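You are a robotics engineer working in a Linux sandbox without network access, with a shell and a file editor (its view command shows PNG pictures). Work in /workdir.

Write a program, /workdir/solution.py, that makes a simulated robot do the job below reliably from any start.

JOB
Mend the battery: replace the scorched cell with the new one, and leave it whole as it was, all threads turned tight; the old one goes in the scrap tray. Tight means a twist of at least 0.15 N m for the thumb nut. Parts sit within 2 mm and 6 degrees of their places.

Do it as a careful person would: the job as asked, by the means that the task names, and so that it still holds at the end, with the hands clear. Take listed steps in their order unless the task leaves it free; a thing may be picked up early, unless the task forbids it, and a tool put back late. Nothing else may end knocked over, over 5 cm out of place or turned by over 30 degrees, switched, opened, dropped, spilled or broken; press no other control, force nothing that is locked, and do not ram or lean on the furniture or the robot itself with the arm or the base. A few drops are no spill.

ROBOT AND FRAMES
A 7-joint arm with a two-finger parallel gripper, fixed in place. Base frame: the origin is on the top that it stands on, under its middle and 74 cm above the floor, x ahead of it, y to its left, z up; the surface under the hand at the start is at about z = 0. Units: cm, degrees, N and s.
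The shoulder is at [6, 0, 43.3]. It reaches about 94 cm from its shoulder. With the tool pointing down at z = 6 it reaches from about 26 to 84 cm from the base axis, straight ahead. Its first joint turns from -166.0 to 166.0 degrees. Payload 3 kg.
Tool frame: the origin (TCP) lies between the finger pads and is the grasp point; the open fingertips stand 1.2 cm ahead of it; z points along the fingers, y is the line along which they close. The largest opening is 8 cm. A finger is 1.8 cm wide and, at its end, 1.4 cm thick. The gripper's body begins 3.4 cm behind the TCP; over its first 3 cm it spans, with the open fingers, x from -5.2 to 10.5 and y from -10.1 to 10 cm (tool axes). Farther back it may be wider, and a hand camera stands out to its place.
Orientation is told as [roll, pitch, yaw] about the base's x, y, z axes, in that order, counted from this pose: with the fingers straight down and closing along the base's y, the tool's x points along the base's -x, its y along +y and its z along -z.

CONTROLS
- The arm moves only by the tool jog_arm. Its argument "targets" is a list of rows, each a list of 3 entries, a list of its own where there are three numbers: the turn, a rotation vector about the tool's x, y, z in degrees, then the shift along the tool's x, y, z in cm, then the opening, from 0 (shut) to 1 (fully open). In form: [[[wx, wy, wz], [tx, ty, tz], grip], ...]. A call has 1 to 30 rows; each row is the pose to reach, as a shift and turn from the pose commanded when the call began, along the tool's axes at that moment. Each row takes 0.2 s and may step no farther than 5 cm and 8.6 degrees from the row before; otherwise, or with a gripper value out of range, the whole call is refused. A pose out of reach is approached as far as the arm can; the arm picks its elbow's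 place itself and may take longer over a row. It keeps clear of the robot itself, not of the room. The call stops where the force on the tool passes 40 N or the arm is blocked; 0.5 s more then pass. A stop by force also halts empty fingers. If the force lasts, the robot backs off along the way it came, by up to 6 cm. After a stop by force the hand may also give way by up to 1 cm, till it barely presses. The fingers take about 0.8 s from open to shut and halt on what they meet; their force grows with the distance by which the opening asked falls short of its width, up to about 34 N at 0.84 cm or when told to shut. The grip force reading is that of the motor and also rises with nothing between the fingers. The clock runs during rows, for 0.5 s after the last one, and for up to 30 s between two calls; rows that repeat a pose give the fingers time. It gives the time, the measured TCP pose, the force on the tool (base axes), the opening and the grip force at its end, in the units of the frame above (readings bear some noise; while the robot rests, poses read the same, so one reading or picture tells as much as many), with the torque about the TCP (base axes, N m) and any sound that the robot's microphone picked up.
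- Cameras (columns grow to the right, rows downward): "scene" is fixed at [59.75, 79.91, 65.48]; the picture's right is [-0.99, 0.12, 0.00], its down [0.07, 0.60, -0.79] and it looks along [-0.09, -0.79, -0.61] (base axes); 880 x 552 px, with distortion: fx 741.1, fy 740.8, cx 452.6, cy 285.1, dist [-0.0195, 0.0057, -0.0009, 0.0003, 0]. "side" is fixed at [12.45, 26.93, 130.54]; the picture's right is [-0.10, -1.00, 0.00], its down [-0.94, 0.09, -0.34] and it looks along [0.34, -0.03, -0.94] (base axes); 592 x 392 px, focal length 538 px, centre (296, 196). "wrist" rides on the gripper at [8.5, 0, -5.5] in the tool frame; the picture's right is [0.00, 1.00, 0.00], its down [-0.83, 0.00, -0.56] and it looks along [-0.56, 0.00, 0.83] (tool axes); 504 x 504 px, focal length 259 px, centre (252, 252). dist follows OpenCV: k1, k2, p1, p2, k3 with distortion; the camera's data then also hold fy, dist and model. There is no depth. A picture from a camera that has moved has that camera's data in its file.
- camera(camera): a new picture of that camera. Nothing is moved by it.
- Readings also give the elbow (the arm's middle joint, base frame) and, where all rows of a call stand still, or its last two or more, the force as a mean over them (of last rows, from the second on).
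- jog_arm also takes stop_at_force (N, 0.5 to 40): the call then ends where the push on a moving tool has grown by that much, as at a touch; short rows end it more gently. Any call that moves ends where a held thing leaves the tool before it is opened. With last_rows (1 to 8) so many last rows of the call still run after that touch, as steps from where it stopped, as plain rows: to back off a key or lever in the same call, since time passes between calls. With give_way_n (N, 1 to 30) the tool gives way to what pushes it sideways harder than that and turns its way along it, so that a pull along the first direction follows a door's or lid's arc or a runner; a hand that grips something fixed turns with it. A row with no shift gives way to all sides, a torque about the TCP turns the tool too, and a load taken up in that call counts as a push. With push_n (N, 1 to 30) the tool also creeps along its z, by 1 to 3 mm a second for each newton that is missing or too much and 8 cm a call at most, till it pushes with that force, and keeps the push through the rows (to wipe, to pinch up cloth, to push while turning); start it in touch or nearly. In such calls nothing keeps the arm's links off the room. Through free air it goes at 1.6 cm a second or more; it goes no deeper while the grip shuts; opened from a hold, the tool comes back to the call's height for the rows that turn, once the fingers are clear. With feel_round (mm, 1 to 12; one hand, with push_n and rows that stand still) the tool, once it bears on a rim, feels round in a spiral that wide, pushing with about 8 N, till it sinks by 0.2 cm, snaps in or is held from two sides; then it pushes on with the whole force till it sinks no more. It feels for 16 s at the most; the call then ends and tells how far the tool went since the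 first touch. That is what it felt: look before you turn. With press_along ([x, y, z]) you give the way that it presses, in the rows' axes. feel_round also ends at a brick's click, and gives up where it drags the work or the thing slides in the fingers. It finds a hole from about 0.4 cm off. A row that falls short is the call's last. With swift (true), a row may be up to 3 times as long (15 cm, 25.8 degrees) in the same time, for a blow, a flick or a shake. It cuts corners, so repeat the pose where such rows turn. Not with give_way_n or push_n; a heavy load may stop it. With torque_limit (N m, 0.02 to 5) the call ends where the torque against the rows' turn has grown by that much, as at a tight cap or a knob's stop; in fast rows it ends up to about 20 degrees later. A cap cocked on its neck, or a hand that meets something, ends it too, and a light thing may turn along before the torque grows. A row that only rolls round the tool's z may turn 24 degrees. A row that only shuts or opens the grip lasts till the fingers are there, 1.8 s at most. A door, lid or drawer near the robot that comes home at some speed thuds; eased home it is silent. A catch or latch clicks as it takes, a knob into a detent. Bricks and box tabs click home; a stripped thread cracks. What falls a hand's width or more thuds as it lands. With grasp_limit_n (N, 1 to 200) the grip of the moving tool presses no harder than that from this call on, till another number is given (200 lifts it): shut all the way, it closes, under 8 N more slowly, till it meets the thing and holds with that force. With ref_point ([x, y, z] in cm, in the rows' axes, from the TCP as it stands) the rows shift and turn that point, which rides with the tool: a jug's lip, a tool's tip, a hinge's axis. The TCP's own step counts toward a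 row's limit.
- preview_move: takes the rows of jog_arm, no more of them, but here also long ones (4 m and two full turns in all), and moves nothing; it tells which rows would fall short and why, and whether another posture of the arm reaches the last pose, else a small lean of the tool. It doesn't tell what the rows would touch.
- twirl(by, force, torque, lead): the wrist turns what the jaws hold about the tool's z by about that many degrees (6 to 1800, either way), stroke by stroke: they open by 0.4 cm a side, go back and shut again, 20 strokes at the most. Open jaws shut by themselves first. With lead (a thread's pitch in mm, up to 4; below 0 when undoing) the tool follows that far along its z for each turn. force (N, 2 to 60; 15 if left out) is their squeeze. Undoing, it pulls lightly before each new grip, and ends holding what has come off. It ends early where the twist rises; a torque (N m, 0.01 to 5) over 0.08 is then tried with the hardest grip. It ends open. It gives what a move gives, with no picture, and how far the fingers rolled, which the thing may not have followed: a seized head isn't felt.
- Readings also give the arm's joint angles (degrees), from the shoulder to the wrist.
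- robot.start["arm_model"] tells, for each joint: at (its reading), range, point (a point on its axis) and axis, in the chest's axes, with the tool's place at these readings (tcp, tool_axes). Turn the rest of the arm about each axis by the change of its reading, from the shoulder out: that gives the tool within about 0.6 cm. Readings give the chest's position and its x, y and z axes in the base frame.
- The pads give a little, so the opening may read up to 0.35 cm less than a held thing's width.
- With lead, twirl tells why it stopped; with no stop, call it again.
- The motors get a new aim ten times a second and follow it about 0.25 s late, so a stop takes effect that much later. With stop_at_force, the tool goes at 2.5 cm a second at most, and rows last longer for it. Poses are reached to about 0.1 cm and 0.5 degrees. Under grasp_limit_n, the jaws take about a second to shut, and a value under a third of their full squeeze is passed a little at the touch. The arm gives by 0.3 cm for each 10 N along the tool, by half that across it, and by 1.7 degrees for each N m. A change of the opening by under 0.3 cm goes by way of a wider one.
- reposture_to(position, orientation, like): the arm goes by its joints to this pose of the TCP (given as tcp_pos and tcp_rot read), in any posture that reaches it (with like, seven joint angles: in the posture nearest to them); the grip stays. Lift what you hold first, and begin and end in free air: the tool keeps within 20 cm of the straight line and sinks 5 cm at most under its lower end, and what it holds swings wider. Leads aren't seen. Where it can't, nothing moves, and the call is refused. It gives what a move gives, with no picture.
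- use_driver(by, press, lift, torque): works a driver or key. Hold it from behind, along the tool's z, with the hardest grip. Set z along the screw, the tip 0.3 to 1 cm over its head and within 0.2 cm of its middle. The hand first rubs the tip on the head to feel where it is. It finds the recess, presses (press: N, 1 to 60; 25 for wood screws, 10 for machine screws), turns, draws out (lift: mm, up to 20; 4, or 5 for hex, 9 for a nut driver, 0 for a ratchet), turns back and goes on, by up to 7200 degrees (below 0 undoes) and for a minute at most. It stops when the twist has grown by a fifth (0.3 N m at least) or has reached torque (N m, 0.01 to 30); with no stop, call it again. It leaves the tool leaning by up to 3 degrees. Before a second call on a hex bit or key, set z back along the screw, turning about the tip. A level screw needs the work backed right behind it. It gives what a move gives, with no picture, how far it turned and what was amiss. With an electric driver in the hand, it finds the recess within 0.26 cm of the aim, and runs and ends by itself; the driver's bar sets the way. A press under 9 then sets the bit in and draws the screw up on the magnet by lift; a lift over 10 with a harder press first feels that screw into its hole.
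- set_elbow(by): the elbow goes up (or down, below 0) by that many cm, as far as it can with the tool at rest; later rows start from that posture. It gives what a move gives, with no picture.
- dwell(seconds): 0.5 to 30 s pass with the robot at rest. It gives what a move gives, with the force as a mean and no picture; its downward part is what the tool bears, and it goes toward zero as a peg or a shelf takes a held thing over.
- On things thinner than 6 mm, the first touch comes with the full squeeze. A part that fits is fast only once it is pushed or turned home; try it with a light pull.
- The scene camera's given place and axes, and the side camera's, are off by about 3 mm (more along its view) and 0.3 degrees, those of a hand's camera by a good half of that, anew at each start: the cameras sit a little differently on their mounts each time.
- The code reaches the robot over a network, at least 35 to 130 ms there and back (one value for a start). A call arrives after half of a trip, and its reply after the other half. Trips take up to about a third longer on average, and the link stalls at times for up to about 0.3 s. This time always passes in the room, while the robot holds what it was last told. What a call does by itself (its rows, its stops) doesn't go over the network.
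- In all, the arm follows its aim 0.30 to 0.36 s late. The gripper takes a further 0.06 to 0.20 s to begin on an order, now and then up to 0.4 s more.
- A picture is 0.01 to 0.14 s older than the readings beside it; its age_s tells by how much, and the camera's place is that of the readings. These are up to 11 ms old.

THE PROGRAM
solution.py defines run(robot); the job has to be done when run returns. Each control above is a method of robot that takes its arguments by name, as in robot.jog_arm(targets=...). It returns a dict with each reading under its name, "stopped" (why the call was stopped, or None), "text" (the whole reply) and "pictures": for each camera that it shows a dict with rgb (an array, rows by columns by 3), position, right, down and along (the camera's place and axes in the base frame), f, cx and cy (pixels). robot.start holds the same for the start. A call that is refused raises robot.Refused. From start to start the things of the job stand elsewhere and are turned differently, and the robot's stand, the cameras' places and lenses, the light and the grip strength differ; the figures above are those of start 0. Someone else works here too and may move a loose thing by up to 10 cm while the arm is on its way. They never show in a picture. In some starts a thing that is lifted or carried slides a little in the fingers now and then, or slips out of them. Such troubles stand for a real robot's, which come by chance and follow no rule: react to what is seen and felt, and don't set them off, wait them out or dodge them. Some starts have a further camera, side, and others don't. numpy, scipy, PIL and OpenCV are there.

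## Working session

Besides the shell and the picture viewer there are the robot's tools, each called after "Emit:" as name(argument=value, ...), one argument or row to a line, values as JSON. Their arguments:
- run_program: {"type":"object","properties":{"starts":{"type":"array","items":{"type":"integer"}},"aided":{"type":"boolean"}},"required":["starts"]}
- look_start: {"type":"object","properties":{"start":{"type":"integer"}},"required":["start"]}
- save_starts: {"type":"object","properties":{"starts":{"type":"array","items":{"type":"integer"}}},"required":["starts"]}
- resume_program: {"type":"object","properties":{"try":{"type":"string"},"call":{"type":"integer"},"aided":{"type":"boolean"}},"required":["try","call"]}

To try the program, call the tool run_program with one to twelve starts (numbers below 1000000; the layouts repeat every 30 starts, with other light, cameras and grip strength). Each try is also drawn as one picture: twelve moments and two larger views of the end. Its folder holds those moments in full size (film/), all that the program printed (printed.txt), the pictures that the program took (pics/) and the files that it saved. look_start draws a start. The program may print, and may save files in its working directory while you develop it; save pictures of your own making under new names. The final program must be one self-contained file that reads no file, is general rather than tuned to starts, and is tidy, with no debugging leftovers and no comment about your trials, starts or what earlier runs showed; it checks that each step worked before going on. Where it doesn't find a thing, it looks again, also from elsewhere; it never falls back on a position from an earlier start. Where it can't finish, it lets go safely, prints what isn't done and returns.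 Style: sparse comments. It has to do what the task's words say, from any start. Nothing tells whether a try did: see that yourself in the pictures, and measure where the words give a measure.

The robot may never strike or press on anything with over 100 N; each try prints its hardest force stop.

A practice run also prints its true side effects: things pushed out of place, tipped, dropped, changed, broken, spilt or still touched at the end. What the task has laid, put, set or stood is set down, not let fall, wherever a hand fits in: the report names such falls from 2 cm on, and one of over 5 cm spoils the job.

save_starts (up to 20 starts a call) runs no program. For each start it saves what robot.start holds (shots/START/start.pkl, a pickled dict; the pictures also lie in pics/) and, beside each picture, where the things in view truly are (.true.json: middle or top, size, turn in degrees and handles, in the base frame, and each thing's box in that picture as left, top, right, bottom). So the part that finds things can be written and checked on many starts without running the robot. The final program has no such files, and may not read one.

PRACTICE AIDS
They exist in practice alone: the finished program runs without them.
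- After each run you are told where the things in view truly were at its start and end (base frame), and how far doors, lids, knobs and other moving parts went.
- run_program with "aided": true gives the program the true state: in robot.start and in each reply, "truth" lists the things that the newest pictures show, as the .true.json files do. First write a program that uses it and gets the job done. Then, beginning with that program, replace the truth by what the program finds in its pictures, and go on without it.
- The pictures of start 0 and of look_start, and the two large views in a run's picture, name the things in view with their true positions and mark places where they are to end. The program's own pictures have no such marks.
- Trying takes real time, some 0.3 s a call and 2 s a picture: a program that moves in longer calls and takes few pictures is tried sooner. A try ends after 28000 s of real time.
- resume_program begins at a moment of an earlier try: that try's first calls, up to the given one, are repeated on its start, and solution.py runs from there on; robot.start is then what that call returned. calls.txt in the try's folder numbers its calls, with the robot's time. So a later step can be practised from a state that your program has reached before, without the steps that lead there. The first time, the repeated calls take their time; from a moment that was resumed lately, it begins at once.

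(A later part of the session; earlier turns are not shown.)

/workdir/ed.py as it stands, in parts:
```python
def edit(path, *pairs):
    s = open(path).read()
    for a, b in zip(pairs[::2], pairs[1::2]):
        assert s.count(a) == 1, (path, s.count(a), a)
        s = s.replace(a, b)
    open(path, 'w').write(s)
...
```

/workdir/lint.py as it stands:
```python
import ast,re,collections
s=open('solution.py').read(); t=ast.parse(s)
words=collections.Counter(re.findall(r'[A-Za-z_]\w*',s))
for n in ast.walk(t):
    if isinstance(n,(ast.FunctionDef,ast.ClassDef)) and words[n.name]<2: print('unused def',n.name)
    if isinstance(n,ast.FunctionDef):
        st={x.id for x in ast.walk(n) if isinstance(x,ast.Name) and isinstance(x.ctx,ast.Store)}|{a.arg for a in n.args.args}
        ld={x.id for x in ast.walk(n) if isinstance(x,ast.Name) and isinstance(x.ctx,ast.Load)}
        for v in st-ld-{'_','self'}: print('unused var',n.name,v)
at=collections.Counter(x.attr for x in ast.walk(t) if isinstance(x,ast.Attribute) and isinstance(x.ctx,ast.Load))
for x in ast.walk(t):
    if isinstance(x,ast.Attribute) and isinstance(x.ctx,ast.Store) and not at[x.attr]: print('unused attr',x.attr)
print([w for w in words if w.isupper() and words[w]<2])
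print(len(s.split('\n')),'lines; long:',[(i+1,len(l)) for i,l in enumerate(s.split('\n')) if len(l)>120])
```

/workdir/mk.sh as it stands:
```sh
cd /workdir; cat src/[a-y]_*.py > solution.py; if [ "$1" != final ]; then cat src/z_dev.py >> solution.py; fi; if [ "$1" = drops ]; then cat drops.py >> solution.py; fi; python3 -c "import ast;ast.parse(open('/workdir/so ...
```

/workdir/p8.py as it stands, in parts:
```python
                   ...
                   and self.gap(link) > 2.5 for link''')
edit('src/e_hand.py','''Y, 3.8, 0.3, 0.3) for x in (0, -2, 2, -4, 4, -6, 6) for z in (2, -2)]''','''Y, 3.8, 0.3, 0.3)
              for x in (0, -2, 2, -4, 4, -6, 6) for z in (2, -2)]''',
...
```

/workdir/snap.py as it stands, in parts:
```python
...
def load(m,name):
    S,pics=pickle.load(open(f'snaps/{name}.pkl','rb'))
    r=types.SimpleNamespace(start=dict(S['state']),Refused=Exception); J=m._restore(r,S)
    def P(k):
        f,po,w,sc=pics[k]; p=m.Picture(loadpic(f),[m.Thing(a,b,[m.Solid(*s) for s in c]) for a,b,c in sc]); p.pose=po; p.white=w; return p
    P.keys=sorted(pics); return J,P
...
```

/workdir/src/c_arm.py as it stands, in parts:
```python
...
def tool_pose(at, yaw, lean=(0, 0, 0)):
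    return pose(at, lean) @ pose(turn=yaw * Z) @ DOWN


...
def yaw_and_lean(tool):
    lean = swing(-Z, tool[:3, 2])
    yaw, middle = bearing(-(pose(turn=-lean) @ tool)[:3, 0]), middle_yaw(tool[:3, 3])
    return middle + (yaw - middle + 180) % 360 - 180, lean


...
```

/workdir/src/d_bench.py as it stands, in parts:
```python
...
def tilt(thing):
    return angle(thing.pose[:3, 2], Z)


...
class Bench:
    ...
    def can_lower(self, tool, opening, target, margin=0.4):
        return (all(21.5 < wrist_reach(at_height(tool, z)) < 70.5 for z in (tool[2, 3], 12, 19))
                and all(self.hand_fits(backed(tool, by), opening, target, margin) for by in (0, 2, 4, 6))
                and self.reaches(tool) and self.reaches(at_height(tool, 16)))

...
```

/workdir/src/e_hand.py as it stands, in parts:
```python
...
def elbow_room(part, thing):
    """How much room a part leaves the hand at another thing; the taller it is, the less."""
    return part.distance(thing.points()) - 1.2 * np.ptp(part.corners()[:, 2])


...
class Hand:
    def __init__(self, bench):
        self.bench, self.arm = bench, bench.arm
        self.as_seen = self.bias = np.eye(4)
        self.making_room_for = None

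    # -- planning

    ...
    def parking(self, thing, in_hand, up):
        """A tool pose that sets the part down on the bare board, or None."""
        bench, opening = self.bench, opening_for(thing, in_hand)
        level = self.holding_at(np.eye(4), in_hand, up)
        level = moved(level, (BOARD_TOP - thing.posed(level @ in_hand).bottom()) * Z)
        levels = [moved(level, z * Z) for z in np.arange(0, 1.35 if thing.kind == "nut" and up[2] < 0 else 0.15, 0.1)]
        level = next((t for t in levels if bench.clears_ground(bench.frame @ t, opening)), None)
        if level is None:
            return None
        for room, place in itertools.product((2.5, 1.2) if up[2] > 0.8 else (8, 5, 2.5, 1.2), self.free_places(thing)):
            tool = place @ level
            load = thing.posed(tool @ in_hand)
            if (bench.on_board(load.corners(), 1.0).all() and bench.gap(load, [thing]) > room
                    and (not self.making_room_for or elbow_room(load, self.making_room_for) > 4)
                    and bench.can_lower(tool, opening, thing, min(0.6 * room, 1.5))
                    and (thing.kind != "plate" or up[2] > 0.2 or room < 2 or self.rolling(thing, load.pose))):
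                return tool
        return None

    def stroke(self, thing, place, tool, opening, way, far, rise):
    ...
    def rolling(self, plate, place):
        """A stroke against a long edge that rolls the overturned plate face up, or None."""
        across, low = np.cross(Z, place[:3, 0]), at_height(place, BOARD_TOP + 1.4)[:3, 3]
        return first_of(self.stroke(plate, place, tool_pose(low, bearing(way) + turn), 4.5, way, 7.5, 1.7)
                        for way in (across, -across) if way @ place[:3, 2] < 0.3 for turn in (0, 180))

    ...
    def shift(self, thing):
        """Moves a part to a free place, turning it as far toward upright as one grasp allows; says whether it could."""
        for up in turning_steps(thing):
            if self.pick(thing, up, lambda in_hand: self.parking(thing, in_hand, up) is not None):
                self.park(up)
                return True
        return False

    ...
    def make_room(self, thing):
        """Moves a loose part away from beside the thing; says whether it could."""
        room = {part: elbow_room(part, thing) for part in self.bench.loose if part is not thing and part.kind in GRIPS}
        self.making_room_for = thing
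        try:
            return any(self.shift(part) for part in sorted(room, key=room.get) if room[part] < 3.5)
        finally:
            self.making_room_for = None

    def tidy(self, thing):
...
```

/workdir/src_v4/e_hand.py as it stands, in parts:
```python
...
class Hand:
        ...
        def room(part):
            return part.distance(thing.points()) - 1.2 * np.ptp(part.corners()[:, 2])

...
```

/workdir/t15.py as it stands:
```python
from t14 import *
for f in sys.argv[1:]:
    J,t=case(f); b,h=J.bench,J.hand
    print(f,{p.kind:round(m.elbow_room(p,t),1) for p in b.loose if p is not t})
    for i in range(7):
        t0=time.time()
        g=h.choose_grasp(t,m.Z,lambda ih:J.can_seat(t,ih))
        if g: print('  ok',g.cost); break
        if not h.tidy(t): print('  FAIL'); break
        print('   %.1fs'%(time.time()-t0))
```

```bash
cd /workdir && cp -r src src_v5 && python3 - <<'E'
from ed import *
edit('src/e_hand.py',
'''        self.making_room_for = None

    # -- planning''','''        self.room_wanted = {}

    # -- planning''',
'''                    and (not self.making_room_for or elbow_room(load, self.making_room_for) > 4)
                    and bench.can_lower(tool, opening, thing, min(0.6 * room, 1.5))
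                    and (thing.kind != "plate" or up[2] > 0.2 or room < 2 or self.rolling(thing, load.pose))):
                return tool
        return None
''','''                    and all(elbow_room(load, other) > least for other, least in self.room_wanted.items())
                    and bench.can_lower(tool, opening, thing, min(0.6 * room, 1.5))
                    and (room < 2 or self.can_go_on(thing, load, yaw_and_lean(tool)[0]))):
                return tool
        return None

    def can_go_on(self, thing, load, yaw):
        """Whether, set down like this, an overturned plate could be rolled over or a nut be gripped from above."""
        if thing.kind == "plate" and tilt(load) > 78:
            return self.rolling(thing, load.pose) is not None
        return thing.kind != "nut" or self.bench.can_lower(tool_pose(load.at + Z, yaw), 3.6, thing)
''',
'''        self.making_room_for = thing
        try:
            return any(self.shift(part) for part in sorted(room, key=room.get) if room[part] < 3.5)
        finally:
            self.making_room_for = None
''','''        try:
            for part, least in itertools.product(sorted(room, key=room.get), (4, -2)):
                self.room_wanted = {thing: least}
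                if room[part] < least - 0.5 and self.shift(part):
                    return True
            return False
        finally:
            self.room_wanted = {}
''')
E
grep -n making_room src/* *.py; bash mk.sh; timeout 550 python3 t15.py cases/18_0_9_0.pkl cases/18_0_9_2.pkl cases/9_0_9_1.pkl cases/3_0_4_0.pkl cases/24_0_4_2.pkl
```

```text
p1.py:53:        self.making_room_for = thing
p1.py:70:                    and (self.making_room_for in (None, thing) or elbow_room(load, self.making_room_for) > 4)
p2.py:6:        self.making_room_for = thing
p2.py:10:            self.making_room_for = None
p2.py:21:edit(f,'self.making_room_for in (None, thing) or','not self.making_room_for or',
p2.py:22:'''            for other in {bench.new_cell, self.making_room_for} - {thing, None}:
solution.py:1197:        self.making_room_for = None
solution.py:1275:                    and (not self.making_room_for or elbow_room(load, self.making_room_for) > 4)
solution.py:1496:        self.making_room_for = thing
solution.py:1500:            self.making_room_for = None
cases/18_0_9_0.pkl {'tray': np.float64(11.3), 'nut': np.float64(12.2), 'cover': np.float64(-6.7)}
  shift cover [0. 0. 1.] 0 -> [-18.    10.5    4.65] 44.99999999999999
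   72.7s
  ok 34.754161122254416
cases/18_0_9_2.pkl {'tray': np.float64(12.4), 'nut': np.float64(14.3), 'cover': np.float64(-6.2)}
  shift cover [0. 0. 1.] 0 -> [-18.     9.     4.65] 44.99999999999999
   75.1s
  ok 34.43044980471881
cases/9_0_9_1.pkl {'tray': np.float64(6.7), 'nut': np.float64(12.8), 'cover': np.float64(-5.7)}
  shift cover [0. 0. 1.] 0 -> [16.   10.5   4.65] 44.99999999999999
   75.0s
  ok 34.90201276804957
cases/3_0_4_0.pkl {'tray': np.float64(12.5)}
  shift nut [0. 0. 1.] 0 -> [-14.    -9.     2.11] 92.06139963461932
   3.1s
  ok 1.0553560226227132e-14
cases/24_0_4_2.pkl {'tray': np.float64(11.4)}
  shift nut [0. 0. 1.] 0 -> [12.   -9.    2.11] 87.82335551798056
   2.8s
  ok 8.208833707225793e-15
```

```bash
cd /workdir && sed -i 's/self.bench.can_lower(tool_pose(load.at + Z, yaw), 3.6, thing)/self.bench.can_lower(tool_pose(load.at + Z, yaw), 2 * size(thing) + SPARE, thing)/' src/e_hand.py && bash mk.sh final && python3 lint.py; grep -n "can_lower(tool_pose(load" solution.py; cat src/b_vision.py
```

```text
['INTER_LINEAR', 'BORDER_REPLICATE', 'MORPH_OPEN', 'CC_STAT_AREA', 'TCP']
1881 lines; long: []
1285:        return thing.kind != "nut" or self.bench.can_lower(tool_pose(load.at + Z, yaw), 2 * size(thing) + SPARE, thing)
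# ---------------------------------------------------------------- vision

# Tests on log(red / green), log(blue / green) and log brightness, all relative to white.
COLOURS = {
    "gold": lambda r, b, v: (b < -0.42) & (r > 0.06) & (r < 0.42) | (b < -0.33) & (abs(r) < 0.1) & (v > 0),
    "red": lambda r, b, v: (r > 0.5) & (b > -0.33),
    "blue": lambda r, b, v: (r < -0.2) & (b > 0.15),
    "green": lambda r, b, v: (r < -0.27) & (b < -0.1),
    "beige": lambda r, b, v: (b > -0.2) & (r > -0.3) & (r < 0.14) & ((r - b > 0.04) | (b < -0.035)) & (v > -1.1),
    "steel": lambda r, b, v: (abs(r) < 0.15) & (b > -0.02) & (v > -0.6),
    "pale": lambda r, b, v: (r > -0.15) & (v > -0.9),
    "burnt": lambda r, b, v: (r < 0.6) & ((r > b) & (v < -0.6) | (b < -0.12) & (r < -0.1) | (b < 0.03) & (v < -1.4)),
    "not red": lambda r, b, v: r < 0.33,
}
BOARD_TINT = np.array([-0.04, 0.04, -0.25])
NEAR = 0.5


class Picture:
    """A camera's picture with its geometry; `screens` are the parts of the robot that may be in the way."""

    def __init__(self, data, screens=()):
        self.rgb = np.asarray(data["rgb"], np.float32)
        self.size = np.array(self.rgb.shape[1::-1])
        self.given = pose(data["position"])
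        axes = np.column_stack([data["right"], data["down"], data["along"]])
        self.given[:3, :3] = Rotation.from_matrix(axes).as_matrix()
        self.pose = self.given
        self.focal = np.array([data["f"], data.get("fy", data["f"])])
        self.centre = np.array([data["cx"], data["cy"]]) - 0.5
        self.dist = data.get("dist")
        self.screens = list(screens)
        log = np.log(cv2.GaussianBlur(self.rgb, (0, 0), 0.7) + 6)
        self.tint = np.stack([log[..., 0] - log[..., 1], log[..., 2] - log[..., 1], log[..., 1]], -1)
        some = self.tint[::4, ::4][self.rgb[::4, ::4].min(2) < 250]
        self.white = np.median(some[some[:, 2] >= np.median(some[:, 2])], 0)
        self.masks = {}

    @property
    def eye(self):
        return self.pose[:3, 3]

    def mask(self, colour):
        if colour not in self.masks:
            self.masks[colour] = COLOURS[colour](*np.moveaxis(self.tint - self.white, -1, 0)).astype(np.float32)
        return self.masks[colour]

    def balance(self, board_points, things):
        """Takes white from the bare board."""
        points = board_points[self.shows(board_points, things, 0.5)]
        if len(points) > 40:
            self.white = np.median(sample(self.tint, self.project(points)[None])[0], 0) - BOARD_TINT
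            self.masks = {}

    def pixels(self, local):
        x, y = (local[..., i] / np.maximum(local[..., 2], NEAR) for i in (0, 1))
        if self.dist is not None:
            k1, k2, p1, p2, k3 = self.dist
            r = np.minimum(x * x + y * y, 2)
            gain = 1 + r * (k1 + r * (k2 + r * k3))
            x, y = (x * gain + 2 * p1 * x * y + p2 * (r + 2 * x * x),
                    y * gain + 2 * p2 * x * y + p1 * (r + 2 * y * y))
        return np.stack([x, y], -1) * self.focal + self.centre

    def project(self, points):
        return self.pixels(apply(inverse(self.pose), points))

    def ray(self, pixel):
        local = np.append((pixel - self.centre) / self.focal, 1)
        for _ in range(3):
            local[:2] += (pixel - self.pixels(local)) / self.focal
        return self.pose[:3, :3] @ local / norm(local)

    def on_level(self, pixel, z):
        ray = self.ray(pixel)
        return self.eye + ray * (z - self.eye[2]) / min(ray[2], -0.02)

    def scale(self, point):
        """Pixels per cm at a point."""
        return self.focal[0] / max(apply(inverse(self.pose), point)[2], NEAR)

    def shows(self, points, things, margin):
        local = apply(inverse(self.pose), points)
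        px = self.pixels(local)
        seen = (local[:, 2] > NEAR) & (px > 3).all(1) & (px < self.size - 4).all(1)
        for thing in self.screens + list(things):
            seen &= ~thing.hides(self.eye, points, margin)
        return seen

    def outlines(self, thing, colour=None):
        to_camera = inverse(self.pose) @ thing.pose
        out = []
        for solid in thing.solids:
            if colour in (None, solid.colour):
                local = apply(to_camera, hull_points(solid))
                front, behind = local[local[:, 2] > NEAR], local[local[:, 2] <= NEAR]
                if len(front):
                    cuts = [front + (b - front) * ((NEAR - front[:, 2:]) / (b[2] - front[:, 2:])) for b in behind]
                    px = self.pixels(np.vstack([front] + cuts))
                    out.append(cv2.convexHull(px.astype(np.float32))[:, 0])
        return out

    def covered(self, things, grow=0):
        area = np.zeros(self.rgb.shape[:2], np.uint8)
        for thing in things:
            fill(area, self.outlines(thing))
        return cv2.dilate(area, np.ones((2 * grow + 1,) * 2, np.uint8)) > 0


def fill(area, outlines, origin=0, value=1):
    for outline in outlines:
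        cv2.fillConvexPoly(area, np.round((outline - origin) * 16).astype(np.int32), value, shift=4)


def sample(image, px):
    px = px.astype(np.float32)
    return cv2.remap(image, px[..., 0], px[..., 1], cv2.INTER_LINEAR, borderMode=cv2.BORDER_REPLICATE)


def model_edges(thing, eye, step):
    """Yields the edges that face an eye, in the thing's frame: points, tangents, outline flags, solid."""
    for s in thing.solids:
        o = eye - s.at
        if s.colour is None:
            continue
        if s.round:
            radius, half = s.half[1:]
            ring = circle(max(12, int(6.3 * radius / step)))
            side = ring @ o > radius
            for end in (-1, 1):
                cap = end * o[2] > half
                keep = side | cap
                yield (s.at + ring * radius + end * half * Z)[keep], np.cross(Z, ring)[keep], (side != cap)[keep], s
            if np.hypot(*o[:2]) > 1.5 * radius:
                along = np.arange(-half + step, half - step / 2, step)[:, None] * Z
                for sign in (-1, 1):
                    a = np.arctan2(o[1], o[0]) + sign * np.arccos(radius / np.hypot(*o[:2]))
                    yield s.at + radius * (np.cos(a) * X + np.sin(a) * Y) + along, Z, True, s
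            continue
        for i, a, b in itertools.product(range(3), (-1, 1), (-1, 1)):
            j, k = (i + 1) % 3, (i + 2) % 3
            faces = int(a * o[j] > s.half[j]) + int(b * o[k] > s.half[k])
            if faces == 1 or faces == 2 and s.half.min() > 0.3:
                axis = np.eye(3)[i]
                points = np.arange(-s.half[i] + step, s.half[i] - step / 2, step)[:, None] * axis
                points[:, j], points[:, k] = a * s.half[j], b * s.half[k]
                yield s.at + points, axis, faces == 1, s
    for at, radius in HOLES.get(thing.kind, ()):
        if radius > step and (eye[2] - at[2]) * np.sign(at[2]) > 0.45 * norm(eye - at):
            ring = circle(int(12 * radius / step))
            yield at + ring * radius, np.cross(Z, ring), False, None


Matches = namedtuple("Matches", "points normals offsets weights")


def match_edges(picture, thing, others, span):
    """For points on the thing's edges, the likeliest picture edge within `span` pixels across each."""
    eye = apply(inverse(thing.pose), picture.eye)
    steps = np.arange(-span - 3, span + 3.1, 0.5)
    found = [Matches(np.zeros((0, 3)), np.zeros((0, 2)), np.zeros(0), np.zeros(0))]
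    for local, tangents, outline, solid in model_edges(thing, eye, 2.5 * norm(eye) / picture.focal[0]):
        points = apply(thing.pose, local)
        seen = picture.shows(points, others, -0.03) & ~thing.hides(picture.eye, points, -0.03)
        for screen in picture.screens:
            seen &= ~screen.hides(picture.eye, points, 0.1)
        if not seen.any():
            continue
        px = picture.project(points[seen])
        normals = (picture.project(apply(thing.pose, local + 0.01 * tangents)[seen]) - px)[:, ::-1] * (1, -1)
        normals /= np.maximum(norm(normals, axis=1, keepdims=True), 1e-9)
        if solid:
            inward = picture.project(apply(thing.pose, 0.98 * local[seen] + 0.02 * solid.at)) - px
            normals *= np.where((inward * normals).sum(1) > 0, -1, 1)[:, None]
        lines = px[:, None] + normals[:, None] * steps[:, None]
        profile = sample(picture.rgb, lines)
        slope = norm(profile[:, 7:-3] - profile[:, 3:-7], axis=2)
        left, mid, right = slope[:, :-2], slope[:, 1:-1], slope[:, 2:]
        merit = np.sqrt(mid) * (mid >= left) * (mid >= right)
        if solid:
            inside = sample(picture.mask(solid.colour), lines)
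            border = 0.15 + 0.85 * np.clip(inside[:, 1:-11] - 0.6 * inside[:, 12:], 0, 1)
            merit *= np.where(np.broadcast_to(outline, seen.shape)[seen, None], border, 0.7)
        rows, best = np.arange(len(px)), (merit * np.exp(-0.5 * (steps[6:-6] / span) ** 2)).argmax(1)
        left, mid, right = left[rows, best], mid[rows, best], right[rows, best]
        offset = steps[6:-6][best] + np.clip(0.25 * (right - left) / np.maximum(2 * mid - left - right, 1e-3), -1, 1)
        weights = np.clip(merit[rows, best] / 4 - 0.3, 0, 1)
        found.append(Matches(local[seen], normals, (px * normals).sum(1) + offset, weights))
    return Matches(*(np.concatenate(column) for column in zip(*found)))


def fit_edges(pictures, build, spread, others=(), spans=(7, 4, 2.5, 2)):
    """Fits the numbers x, expected within `spread` of zero, for which build(x) = (things, camera error)
    puts the things' edges on those of the pictures. Returns x and the share of edge points that agree."""
    spread = np.array(spread, float)
    x = np.zeros(len(spread))

    def misses(x, matches):
        things, error = build(x)
        out = []
        for picture, i, m in matches:
            px = picture.pixels(apply(inverse(picture.pose @ error) @ things[i].pose, m.points))
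            out.append((px * m.normals).sum(1) - m.offsets)
        return np.concatenate(out)

    for span in spans:
        things, error = build(x)
        matches = []
        for picture in pictures:
            view = copy.copy(picture)
            view.pose = picture.pose @ error
            for i, thing in enumerate(things):
                rest = things[:i] + things[i + 1:] + list(others)
                matches.append((picture, i, match_edges(view, thing, rest, span)))
        weights = np.concatenate([m.weights for _, _, m in matches])
        if len(weights) < 8:
            return x, 0.0
        miss = misses(x, matches)
        slopes = np.column_stack([(misses(x + d, matches) - miss) / 1e-3 for d in np.eye(len(x)) * 1e-3])
        for _ in range(5):
            w = 0.5 * weights / (1 + (miss / (0.25 * span)) ** 2)
            x = x - np.linalg.solve(slopes.T * w @ slopes + np.diag(spread ** -2),
                                    slopes.T @ (w * miss) + x / spread ** 2)
            miss = misses(x, matches)
    return x, np.mean((abs(miss) < 1.2) & (weights > 0.1))


class Evidence:
    """What some pictures say for and against a kind of thing being at a pose, by its colour."""

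    def __init__(self, kind, pictures, others):
        self.kind, self.pictures = kind, pictures
        self.colour = SHAPES[kind][0].colour
        self.caps = [s for s in SHAPES[kind] if s.colour != self.colour and (s.colour or s.round)]
        alike = [t for t in others if t.kind in LOOK_ALIKE[self.colour]]
        floors = [Thing("floor", t.pose, [box((0, 0, -0.4), (5.5, 3.7, 0.5))]) for t in others if t.kind == "tray"]
        self.votes = []
        for picture in pictures:
            mask = picture.mask(self.colour) > 0
            if kind == "old cell":
                mask |= picture.covered(floors) & (picture.mask("not red") > 0)
            votes = np.where(mask, 1, np.where(picture.covered(list(others) + picture.screens), 0, -1))
            vague = picture.screens if self.colour in ("beige", "burnt") else []
            votes[picture.covered(alike + vague, 3)] = 0
            self.votes.append(votes.astype(np.int8))

    def count(self, place):
        """The areas, in square cm, that are for and against the pose, per picture."""
        thing = Thing(self.kind, place)
        out = np.zeros((len(self.pictures), 2))
        for row, picture, votes in zip(out, self.pictures, self.votes):
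            outlines = picture.outlines(thing, self.colour)
            if outlines:
                px = np.vstack(outlines)
                lo, hi = (np.clip(v, 0, picture.size).astype(int) for v in (px.min(0), px.max(0) + 2))
                part = votes[lo[1]:hi[1], lo[0]:hi[0]]
                if part.size:
                    area = np.zeros(part.shape, np.uint8)
                    fill(area, outlines, lo)
                    eye = apply(inverse(place), picture.eye)
                    before = [s for s in self.caps if s.at @ (eye - s.at) > 0]
                    fill(area, picture.outlines(Thing(self.kind, place, before)), lo, 0)
                    part = part[area > 0]
                    row[:] = np.count_nonzero(part > 0), np.count_nonzero(part < 0)
                    row *= (1.3 * (picture.eye[2] - 4) / picture.focal[0]) ** 2
        return out

    def score(self, place):
        return (self.count(place) @ (1, -0.8)).sum()

    def share(self, place):
        pro, contra = self.count(place).sum(0)
        return pro / (pro + contra + 0.1)

    def blobs(self, z, least):
        """Patches of the colour of at least so many square cm: (area, place on level z, picture, pixel)."""
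        out = []
        for picture, votes in zip(self.pictures, self.votes):
            clean = cv2.morphologyEx((votes > 0).astype(np.uint8), cv2.MORPH_OPEN, np.ones((3, 3), np.uint8))
            _, _, stats, centres = cv2.connectedComponentsWithStats(clean)
            for pixels, centre in zip(stats[1:, cv2.CC_STAT_AREA], centres[1:]):
                at = picture.on_level(centre, z)
                area = pixels / picture.scale(at) ** 2
                if area > least and pixels > 20 and picture.ray(centre)[2] < -0.3:
                    out.append((area, at, picture, centre))
        return sorted(out, key=lambda blob: -blob[0])

    def centre(self, near):
        """The middle of the space around a point that the most pictures show in the colour."""
        steps = np.arange(-8, 8.1, 0.5)
        points = np.stack(np.meshgrid(near[0] + steps, near[1] + steps, np.arange(0.5, 17, 0.5)), -1).reshape(-1, 3)
        total = np.zeros(len(points))
        for picture, votes in zip(self.pictures, self.votes):
            seen = picture.shows(points, [], 0)
            column, row = np.round(picture.project(points[seen])).astype(int).T
            total[seen] += votes[row, column]
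        return np.median(points[total == total.max()], 0) if total.max() > 1 else None

    def climb(self, place, moves, rounds=4):
        """Improves a pose by trying the moves, each a (shift, turn), both ways and ever smaller."""
        best = self.score(place)
        for size in 0.5 ** np.arange(rounds):
            for _ in range(8):
                before = best
                for (shift, turn), sign in itertools.product(moves, (size, -size)):
                    trial = moved(place, sign * shift, sign * turn)
                    score = self.score(trial)
                    if score > best:
                        best, place = score, trial
                if best == before:
                    break
        return best, place


LOOK_ALIKE = {
    "gold": ("nut", "old cell", "leaflet"),
    "red": ("leaflet",),
    "blue": ("leaflet",),
    "green": ("cell", "old cell", "cover", "plate", "leaflet"),
    "beige": ("jig", "ring", "cover", "plate", "cell", "old cell", "new cell", "nut", "tray", "holder", "leaflet"),
    "burnt": ("holder", "cell", "plate", "nut", "ring", "jig", "cover", "leaflet"),
}
ON_LEVEL = [(0.8 * X, 0 * Z), (0.8 * Y, 0 * Z), (0 * Z, 10 * Z)]
ANY_WAY = ON_LEVEL + [(0.8 * Z, 0 * Z), (0 * Z, 10 * X), (0 * Z, 10 * Y)]


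def refine(thing, pictures, others, spread, frame=np.eye(3), spans=(7, 4, 2.5, 2)):
    """Fits a thing's pose by its edges; `spread` bounds three shifts and three turns along `frame`."""
    def place(x):
        return moved(thing.pose, frame @ x[:3], frame @ x[3:])

    x, quality = fit_edges(pictures, lambda x: ([thing.posed(place(x))], np.eye(4)), spread, others, spans)
    return place(x), quality


def white_ring(cell, pictures, end=1):
    """How plainly an end of a cell shows a white ring round a steel button: from -1 (not at all) to 1."""
    points = apply(cell.pose, np.vstack([circle(12) * 0.15, circle(12) * 0.6]) + 3.25 * end * Z)
    votes = []
    for picture in pictures:
        facing = np.cos(np.radians(angle(end * cell.pose[:3, 2], picture.eye - points[0])))
        if facing > 0.3 and picture.scale(points[0]) > 10 and picture.shows(points, [], 0).mean() > 0.8:
            tint = sample(picture.tint, picture.project(points)[None])[0]
            warmth = tint[:, 0] - tint[:, 1]
            votes.append(np.clip((np.percentile(warmth[12:], 70) - np.median(warmth[:12]) - 0.03) / 0.03, -1, 1))
    return np.mean(votes or [0])
```

Emit:
run_program(
  starts=[60,91,122,153,184,215,248,279,315,347],
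)

```text
start 60: the program ran to its end; ended at 1383 s after 501 calls; force stops 0; side effects: none; picture: runs/028_start60/film.png
truly, at the start (base frame, cm): new cell middle [63.4, 29.7, 4.7], turned -144.0 degrees; pack cover middle [56.2, 21.6, 7.0], turned -135.0 degrees; thumb nut middle [60.6, 26.0, 11.0], turned -135.0 degrees; thumb nut middle [51.8, 17.2, 11.0], turned -135.0 degrees; pack scrap top [44.5, 2.8, 1.8], turned -135.0 degrees; scrap tray middle [44.5, 2.8, 2.7], turned -135.0 degrees; leaflet middle [75.3, -0.1, 13.3], turned -135.0 degrees
truly, at the end (base frame, cm): battery cell middle [59.2, 24.6, 5.1], turned -135.0 degrees; battery cell middle [57.7, 23.1, 5.1], turned -135.0 degrees; new cell middle [56.1, 21.5, 5.1], turned -144.0 degrees; battery cell middle [54.6, 20.0, 5.1], turned -135.0 degrees; battery cell middle [53.1, 18.5, 5.1], turned -135.0 degrees; contact plate middle [56.1, 21.6, 9.0], turned -135.0 degrees; pack cover middle [56.2, 21.6, 7.0], turned -135.0 degrees; thumb nut middle [60.5, 25.9, 11.0], turned 99.0 degrees; thumb nut middle [51.7, 17.2, 11.0], turned -4.0 degrees; scorched cell middle [42.8, 2.9, 2.7], turned 164.0 degrees; pack scrap top [44.5, 2.8, 1.8], turned -135.0 degrees; cell holder middle [56.1, 21.6, 6.3], turned -135.0 degrees; grey work board middle [56.2, 21.6, 1.4], turned -135.0 degrees; scrap tray middle [44.5, 2.8, 2.7], turned -135.0 degrees; leaflet middle [75.3, -0.1, 13.3], turned -135.0 degrees
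The battery is mended.

start 91: the program ran to its end; ended at 1416 s after 484 calls; force stops 0; side effects: none; picture: runs/028_start91/film.png
truly, at the start (base frame, cm): new cell middle [53.0, 30.5, 4.7], turned -14.0 degrees; pack cover middle [49.1, 14.5, 7.0], turned -135.0 degrees; thumb nut middle [53.5, 18.9, 11.0], turned -135.0 degrees; thumb nut middle [44.8, 10.1, 11.0], turned -135.0 degrees; pack scrap top [37.5, -4.2, 1.8], turned -135.0 degrees; scrap tray middle [37.5, -4.2, 2.7], turned -135.0 degrees; cell holder middle [49.1, 14.5, 6.3], turned -135.0 degrees; grey work board middle [49.1, 14.5, 1.4], turned -135.0 degrees; leaflet middle [68.5, -6.1, 13.3], turned -135.0 degrees
truly, at the end (base frame, cm): battery cell middle [52.2, 17.5, 5.1], turned -136.0 degrees; battery cell middle [50.6, 16.0, 5.1], turned -136.0 degrees; new cell middle [49.1, 14.5, 5.1], turned -14.0 degrees; battery cell middle [47.5, 13.0, 5.1], turned -136.0 degrees; battery cell middle [46.0, 11.5, 5.1], turned -136.0 degrees; contact plate middle [49.1, 14.5, 9.0], turned -135.0 degrees; pack cover middle [49.2, 14.5, 7.0], turned -135.0 degrees; thumb nut middle [53.5, 18.8, 11.0], turned -87.0 degrees; thumb nut middle [44.7, 10.1, 11.0], turned -29.0 degrees; scorched cell middle [37.8, -3.6, 2.7], turned -15.0 degrees; pack scrap top [37.5, -4.2, 1.8], turned -135.0 degrees; cell holder middle [49.1, 14.5, 6.3], turned -135.0 degrees; grey work board middle [49.1, 14.5, 1.4], turned -135.0 degrees; leaflet middle [68.5, -6.1, 13.3], turned -135.0 degrees; scrap tray middle [37.5, -4.2, 2.7], turned -135.0 degrees
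The battery is mended.

start 122: the program ran to its end; ended at 1382 s after 492 calls; force stops 0; side effects: none; picture: runs/028_start122/film.png
truly, at the start (base frame, cm): new cell middle [71.6, 32.6, 4.7], turned -15.0 degrees; pack cover middle [59.7, 18.0, 7.0], turned -135.0 degrees; thumb nut middle [64.1, 22.4, 11.0], turned -135.0 degrees; thumb nut middle [55.4, 13.7, 11.0], turned -135.0 degrees; pack scrap top [48.1, -0.7, 1.8], turned -135.0 degrees; cell holder middle [59.7, 18.0, 6.3], turned -135.0 degrees; scrap tray middle [48.1, -0.7, 2.7], turned -135.0 degrees; grey work board middle [59.7, 18.0, 1.4], turned -135.0 degrees; leaflet middle [78.6, -3.4, 13.3], turned -134.0 degrees
truly, at the end (base frame, cm): battery cell middle [62.7, 21.1, 5.1], turned -135.0 degrees; battery cell middle [61.2, 19.5, 5.1], turned -135.0 degrees; new cell middle [59.7, 18.1, 5.1], turned -15.0 degrees; battery cell middle [58.1, 16.5, 5.1], turned -135.0 degrees; battery cell middle [56.6, 15.0, 5.1], turned -135.0 degrees; contact plate middle [59.6, 18.0, 9.0], turned -135.0 degrees; pack cover middle [59.8, 18.0, 7.0], turned -135.0 degrees; thumb nut middle [64.1, 22.4, 11.0], turned 108.0 degrees; thumb nut middle [55.3, 13.7, 11.0], turned 12.0 degrees; scorched cell middle [48.0, -0.1, 2.7], turned 164.0 degrees; pack scrap top [48.1, -0.7, 1.8], turned -135.0 degrees; cell holder middle [59.7, 18.0, 6.3], turned -135.0 degrees; grey work board middle [59.7, 18.0, 1.4], turned -135.0 degrees; scrap tray middle [48.1, -0.7, 2.7], turned -135.0 degrees; leaflet middle [78.6, -3.4, 13.3], turned -134.0 degrees
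The battery is mended.

start 153: the program ran to its end; ended at 1443 s after 509 calls; force stops 0; side effects: none; picture: runs/028_start153/film.png
truly, at the start (base frame, cm): new cell middle [65.3, 33.7, 4.7], turned 33.0 degrees; pack cover middle [59.7, 18.0, 7.0], turned -135.0 degrees; thumb nut middle [64.1, 22.4, 11.0], turned -135.0 degrees; thumb nut middle [55.4, 13.7, 11.0], turned -135.0 degrees; pack scrap top [47.7, 18.1, 1.8], turned -142.0 degrees; scrap tray middle [47.7, 18.1, 2.7], turned -142.0 degrees
truly, at the end (base frame, cm): pack cover middle [59.7, 18.1, 7.0], turned -136.0 degrees; thumb nut middle [64.1, 22.4, 11.0], turned 109.0 degrees; thumb nut middle [55.3, 13.7, 11.0], turned 140.0 degrees; scorched cell middle [48.4, 17.8, 2.7], turned -111.0 degrees; pack scrap top [47.6, 18.1, 1.8], turned -142.0 degrees; cell holder middle [59.7, 18.0, 6.3], turned -135.0 degrees; grey work board middle [59.7, 18.0, 1.4], turned -135.0 degrees; scrap tray middle [47.6, 18.1, 2.7], turned -142.0 degrees; leaflet middle [79.5, -1.7, 13.3], turned -135.0 degrees
The battery is mended.

start 184: the program ran to its end; ended at 1373 s after 491 calls; force stops 0; side effects: none; picture: runs/028_start184/film.png
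truly, at the start (base frame, cm): new cell middle [50.3, 22.1, 4.7], turned -65.0 degrees; pack cover middle [56.2, 21.6, 7.0], turned -135.0 degrees; thumb nut middle [60.6, 26.0, 11.0], turned -135.0 degrees; thumb nut middle [51.8, 17.2, 11.0], turned -135.0 degrees; pack scrap top [44.4, 11.0, 1.8], turned 34.0 degrees; scrap tray middle [44.4, 11.0, 2.7], turned 34.0 degrees; cell holder middle [56.2, 21.6, 6.3], turned -135.0 degrees; grey work board middle [56.2, 21.6, 1.4], turned -135.0 degrees
truly, at the end (base frame, cm): battery cell middle [59.3, 24.5, 5.1], turned -136.0 degrees; battery cell middle [57.7, 23.0, 5.1], turned -136.0 degrees; new cell middle [56.2, 21.5, 5.1], turned 9.0 degrees; battery cell middle [54.6, 20.0, 5.1], turned -136.0 degrees; battery cell middle [53.1, 18.5, 5.1], turned -136.0 degrees; contact plate middle [56.2, 21.6, 9.0], turned -135.0 degrees; pack cover middle [56.2, 21.5, 7.0], turned -136.0 degrees; thumb nut middle [60.6, 25.9, 11.0], turned -90.0 degrees; thumb nut middle [51.8, 17.2, 11.0], turned -94.0 degrees; scorched cell middle [44.3, 11.7, 2.7], turned -176.0 degrees; pack scrap top [44.4, 11.0, 1.8], turned 34.0 degrees; cell holder middle [56.2, 21.5, 6.3], turned -135.0 degrees; grey work board middle [56.2, 21.6, 1.4], turned -135.0 degrees; scrap tray middle [44.4, 11.0, 2.7], turned 34.0 degrees; leaflet middle [76.0, 1.8, 13.3], turned -135.0 degrees
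The battery is mended.

start 215: the program ran to its end; ended at 1385 s after 490 calls; force stops 0; side effects: none; picture: runs/028_start215/film.png
truly, at the start (base frame, cm): new cell middle [74.8, 39.8, 4.7], turned -11.0 degrees; pack cover middle [56.2, 21.6, 7.0], turned -135.0 degrees; thumb nut middle [60.6, 26.0, 11.0], turned -135.0 degrees; thumb nut middle [51.8, 17.2, 11.0], turned -135.0 degrees; pack scrap top [44.5, 2.8, 1.8], turned -135.0 degrees
truly, at the end (base frame, cm): battery cell middle [59.2, 24.5, 5.1], turned -136.0 degrees; battery cell middle [57.7, 23.0, 5.1], turned -136.0 degrees; new cell middle [56.3, 21.5, 5.1], turned -12.0 degrees; battery cell middle [54.6, 20.0, 5.1], turned -136.0 degrees; battery cell middle [53.1, 18.5, 5.1], turned -136.0 degrees; contact plate middle [56.2, 21.6, 9.0], turned -135.0 degrees; pack cover middle [56.1, 21.5, 7.0], turned -135.0 degrees; thumb nut middle [60.6, 25.9, 11.0], turned -102.0 degrees; thumb nut middle [51.8, 17.2, 11.0], turned -3.0 degrees; scorched cell middle [44.7, 2.8, 2.7], turned 166.0 degrees; pack scrap top [44.5, 2.8, 1.8], turned -135.0 degrees; cell holder middle [56.2, 21.5, 6.3], turned -135.0 degrees; grey work board middle [56.2, 21.6, 1.4], turned -135.0 degrees; leaflet middle [76.0, 1.8, 13.3], turned -135.0 degrees; scrap tray middle [44.5, 2.8, 2.7], turned -135.0 degrees
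The battery is mended.

start 248: the program ran to its end; ended at 1423 s after 523 calls; force stops 0; side effects: none; picture: runs/028_start248/film.png
truly, at the start (base frame, cm): new cell middle [53.2, 7.5, 4.7], turned -109.0 degrees; pack cover middle [59.8, 18.0, 7.0], turned -135.0 degrees; thumb nut middle [64.1, 22.4, 11.0], turned -135.0 degrees; thumb nut middle [55.4, 13.6, 11.0], turned -135.0 degrees; pack scrap top [48.1, -0.7, 1.8], turned -135.0 degrees; scrap tray middle [48.1, -0.7, 2.7], turned -135.0 degrees; leaflet middle [79.5, -1.7, 13.3], turned -135.0 degrees; cell holder middle [59.8, 18.0, 6.3], turned -135.0 degrees; grey work board middle [59.8, 18.0, 1.4], turned -135.0 degrees
truly, at the end (base frame, cm): pack cover middle [59.7, 18.1, 7.0], turned -135.0 degrees; thumb nut middle [64.1, 22.4, 11.0], turned 20.0 degrees; thumb nut middle [55.4, 13.6, 11.0], turned -79.0 degrees; scorched cell middle [48.0, -0.2, 2.7], turned -15.0 degrees; pack scrap top [48.1, -0.7, 1.8], turned -135.0 degrees; cell holder middle [59.7, 18.0, 6.3], turned -135.0 degrees; grey work board middle [59.7, 18.0, 1.4], turned -135.0 degrees; leaflet middle [79.5, -1.7, 13.3], turned -135.0 degrees; scrap tray middle [48.1, -0.7, 2.7], turned -135.0 degrees
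The battery is mended.

start 279: the program ran to its end; ended at 1476 s after 660 calls; force stops 0; side effects: none; picture: runs/028_start279/film.png
truly, at the start (base frame, cm): new cell middle [75.2, 44.2, 4.7], turned -151.0 degrees; pack cover middle [56.2, 28.6, 7.0], turned -135.0 degrees; thumb nut middle [60.6, 33.0, 11.0], turned -135.0 degrees; thumb nut middle [51.8, 24.3, 11.0], turned -135.0 degrees; pack scrap top [44.5, 9.9, 1.8], turned -135.0 degrees; scrap tray middle [44.5, 9.9, 2.7], turned -135.0 degrees; leaflet middle [76.0, 8.9, 13.3], turned -135.0 degrees; cell holder middle [56.2, 28.6, 6.3], turned -135.0 degrees; grey work board middle [56.2, 28.6, 1.4], turned -135.0 degrees
truly, at the end (base frame, cm): battery cell middle [59.2, 31.7, 5.1], turned -135.0 degrees; battery cell middle [57.7, 30.1, 5.1], turned -135.0 degrees; new cell middle [56.1, 28.6, 5.1], turned -151.0 degrees; battery cell middle [54.6, 27.1, 5.1], turned -135.0 degrees; battery cell middle [53.1, 25.6, 5.1], turned -135.0 degrees; contact plate middle [56.1, 28.6, 9.0], turned -135.0 degrees; pack cover middle [56.3, 28.6, 7.0], turned -135.0 degrees; thumb nut middle [60.5, 33.0, 11.0], turned 1.0 degrees; thumb nut middle [51.8, 24.2, 11.0], turned -15.0 degrees; scorched cell middle [43.5, 9.3, 2.7], turned -75.0 degrees; pack scrap top [44.5, 9.9, 1.8], turned -135.0 degrees; cell holder middle [56.1, 28.6, 6.3], turned -135.0 degrees; grey work board middle [56.2, 28.6, 1.4], turned -135.0 degrees; leaflet middle [76.0, 8.9, 13.3], turned -135.0 degrees; scrap tray middle [44.5, 9.9, 2.7], turned -135.0 degrees
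The battery is mended.

start 315: the program ran to its end; ended at 1423 s after 493 calls; force stops 0; side effects: none; picture: runs/028_start315/film.png
truly, at the start (base frame, cm): new cell middle [56.4, 19.6, 4.7], turned 135.0 degrees; pack cover middle [45.6, 18.0, 7.0], turned -135.0 degrees; thumb nut middle [50.0, 22.4, 11.0], turned -135.0 degrees; thumb nut middle [41.2, 13.7, 11.0], turned -135.0 degrees; pack scrap top [33.9, -0.7, 1.8], turned -135.0 degrees; leaflet middle [65.4, -1.7, 13.3], turned -135.0 degrees; scrap tray middle [33.9, -0.7, 2.7], turned -135.0 degrees; cell holder middle [45.6, 18.0, 6.3], turned -135.0 degrees; grey work board middle [45.6, 18.0, 1.4], turned -135.0 degrees
truly, at the end (base frame, cm): battery cell middle [48.6, 21.0, 5.1], turned -135.0 degrees; battery cell middle [47.1, 19.5, 5.1], turned -135.0 degrees; new cell middle [45.6, 18.0, 5.1], turned 150.0 degrees; battery cell middle [44.0, 16.5, 5.1], turned -136.0 degrees; battery cell middle [42.5, 15.0, 5.1], turned -135.0 degrees; contact plate middle [45.6, 18.0, 9.0], turned -135.0 degrees; pack cover middle [45.6, 18.1, 7.0], turned -135.0 degrees; thumb nut middle [50.0, 22.4, 11.0], turned -77.0 degrees; thumb nut middle [41.1, 13.7, 11.0], turned -107.0 degrees; scorched cell middle [34.1, -0.2, 2.7], turned -14.0 degrees; pack scrap top [33.9, -0.7, 1.8], turned -135.0 degrees; cell holder middle [45.6, 18.0, 6.3], turned -135.0 degrees; grey work board middle [45.6, 18.0, 1.4], turned -135.0 degrees; leaflet middle [65.4, -1.7, 13.3], turned -135.0 degrees; scrap tray middle [33.9, -0.7, 2.7], turned -135.0 degrees
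The battery is mended.

start 347: the program ran to its end; ended at 1387 s after 492 calls; force stops 0; side effects: none; picture: runs/028_start347/film.png
truly, at the start (base frame, cm): new cell middle [68.5, 27.2, 4.7], turned -175.0 degrees; pack cover middle [52.7, 11.0, 7.0], turned -135.0 degrees; thumb nut middle [57.1, 15.4, 11.0], turned -135.0 degrees; thumb nut middle [48.3, 6.6, 11.0], turned -135.0 degrees; pack scrap top [41.0, -7.8, 1.8], turned -135.0 degrees; cell holder middle [52.7, 11.0, 6.3], turned -135.0 degrees; grey work board middle [52.7, 11.0, 1.4], turned -135.0 degrees
truly, at the end (base frame, cm): battery cell middle [55.7, 14.0, 5.1], turned -135.0 degrees; battery cell middle [54.2, 12.4, 5.1], turned -135.0 degrees; new cell middle [52.6, 11.0, 5.1], turned -175.0 degrees; battery cell middle [51.1, 9.4, 5.1], turned -135.0 degrees; battery cell middle [49.6, 7.9, 5.1], turned -135.0 degrees; contact plate middle [52.6, 11.0, 9.0], turned -136.0 degrees; pack cover middle [52.8, 10.9, 7.0], turned -135.0 degrees; thumb nut middle [57.1, 15.3, 11.0], turned -84.0 degrees; thumb nut middle [48.2, 6.6, 11.0], turned -9.0 degrees; scorched cell middle [40.2, -6.7, 2.7], turned 165.0 degrees; pack scrap top [41.0, -7.8, 1.8], turned -135.0 degrees; cell holder middle [52.6, 10.9, 6.3], turned -135.0 degrees; grey work board middle [52.7, 11.0, 1.4], turned -135.0 degrees; leaflet middle [75.3, -6.2, 13.3], turned -134.0 degrees; scrap tray middle [41.0, -7.8, 2.7], turned -135.0 degrees
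The battery is mended.
```

```bash
cd /workdir && ls runs/028_start279 && head -c 1500 runs/028_start279/calls.txt; echo; for s in 60 91 122 153 184 215 248 279 315 347; do echo == $s $(grep -c twirl runs/028_start$s/calls.txt) $(grep -c dwell runs/028_start$s/calls.txt) $(grep -c reposture runs/028_start$s/calls.txt) $(grep -c set_elbow runs/028_start$s/calls.txt) $(grep -c camera runs/028_start$s/calls.txt) $(grep -c jog runs/028_start$s/calls.txt); done
```

```text
calls.txt
film
film.png
pics
printed.txt
solution.py
1 0.9 s jog_arm
2 2.4 s jog_arm
3 2.4 s camera
4 2.5 s camera
5 2.6 s camera
6 5.7 s jog_arm
7 5.7 s camera
8 5.8 s camera
9 7.5 s jog_arm
10 9.8 s jog_arm
11 9.8 s camera
12 13.6 s jog_arm
13 15.1 s jog_arm
14 15.1 s camera
15 17.2 s jog_arm
16 18.7 s jog_arm
17 18.7 s camera
18 23.7 s jog_arm
19 25.4 s jog_arm
20 25.4 s camera
21 26.9 s jog_arm
22 29.0 s jog_arm
23 29.0 s camera
24 30.6 s jog_arm
25 33.6 s jog_arm
26 33.7 s camera
27 38.7 s jog_arm
28 39.8 s jog_arm
29 41.2 s jog_arm
30 41.3 s camera
31 43.2 s jog_arm
32 44.9 s jog_arm
33 44.9 s camera
34 48.1 s jog_arm
35 50.8 s jog_arm
36 50.8 s camera
37 50.9 s camera
38 51.0 s camera
39 54.2 s jog_arm
40 56.3 s jog_arm
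41 56.4 s camera
42 56.4 s camera
43 58.0 s jog_arm
44 59.5 s jog_arm
45 59.5 s camera
46 61.1 s jog_arm
47 63.0 s jog_arm
48 64.5 s jog_arm
49 65.6 s jog_arm
50 66.7 s jog_arm
51 67.7 s jog_arm
52 134.6 s twirl
53 210.1 s twirl
54 242.0 s twirl
55 242.0 s camera
56 243.6 s jog_arm
57 243.6 s camera
58 244.0 s camera
59 246.6 s jog_arm
60 251.0 s jog_arm
61 252.5 s jog_arm
62 252.6 s camera
63 253.0 s camera
64 255.2 s jog_arm
65 255.2 s camera
66 255.7 s camera
67 257.4 s jog_arm
68 259.2 s jog_arm
69 259.3 s camera
70 261.4 s jog_arm
71 263.3 s jog_arm
72 265.2 s jog_arm
73 267.0 s jog_arm
74 269.5 s jog_arm
75 269.6 s camera
76 269.6 s camera
77 270.1 s camera
78 270.1 s camera
79 271.7 s jog_arm
80 273.2 s jog_arm
81 273.2 s camera
82 274.9 s jog_arm
83 276.7 s jog_arm
84 278.2 s jog_arm
85 279.3 s jo
== 60 13 1 0 10 158 319
== 91 13 1 0 7 158 305
== 122 13 1 0 6 159 313
== 153 14 2 0 4 172 317
== 184 13 1 0 5 164 308
== 215 13 1 0 12 158 306
== 248 13 2 0 6 172 330
== 279 13 1 0 2 281 363
== 315 13 2 0 6 163 309
== 347 13 1 0 13 158 307
```

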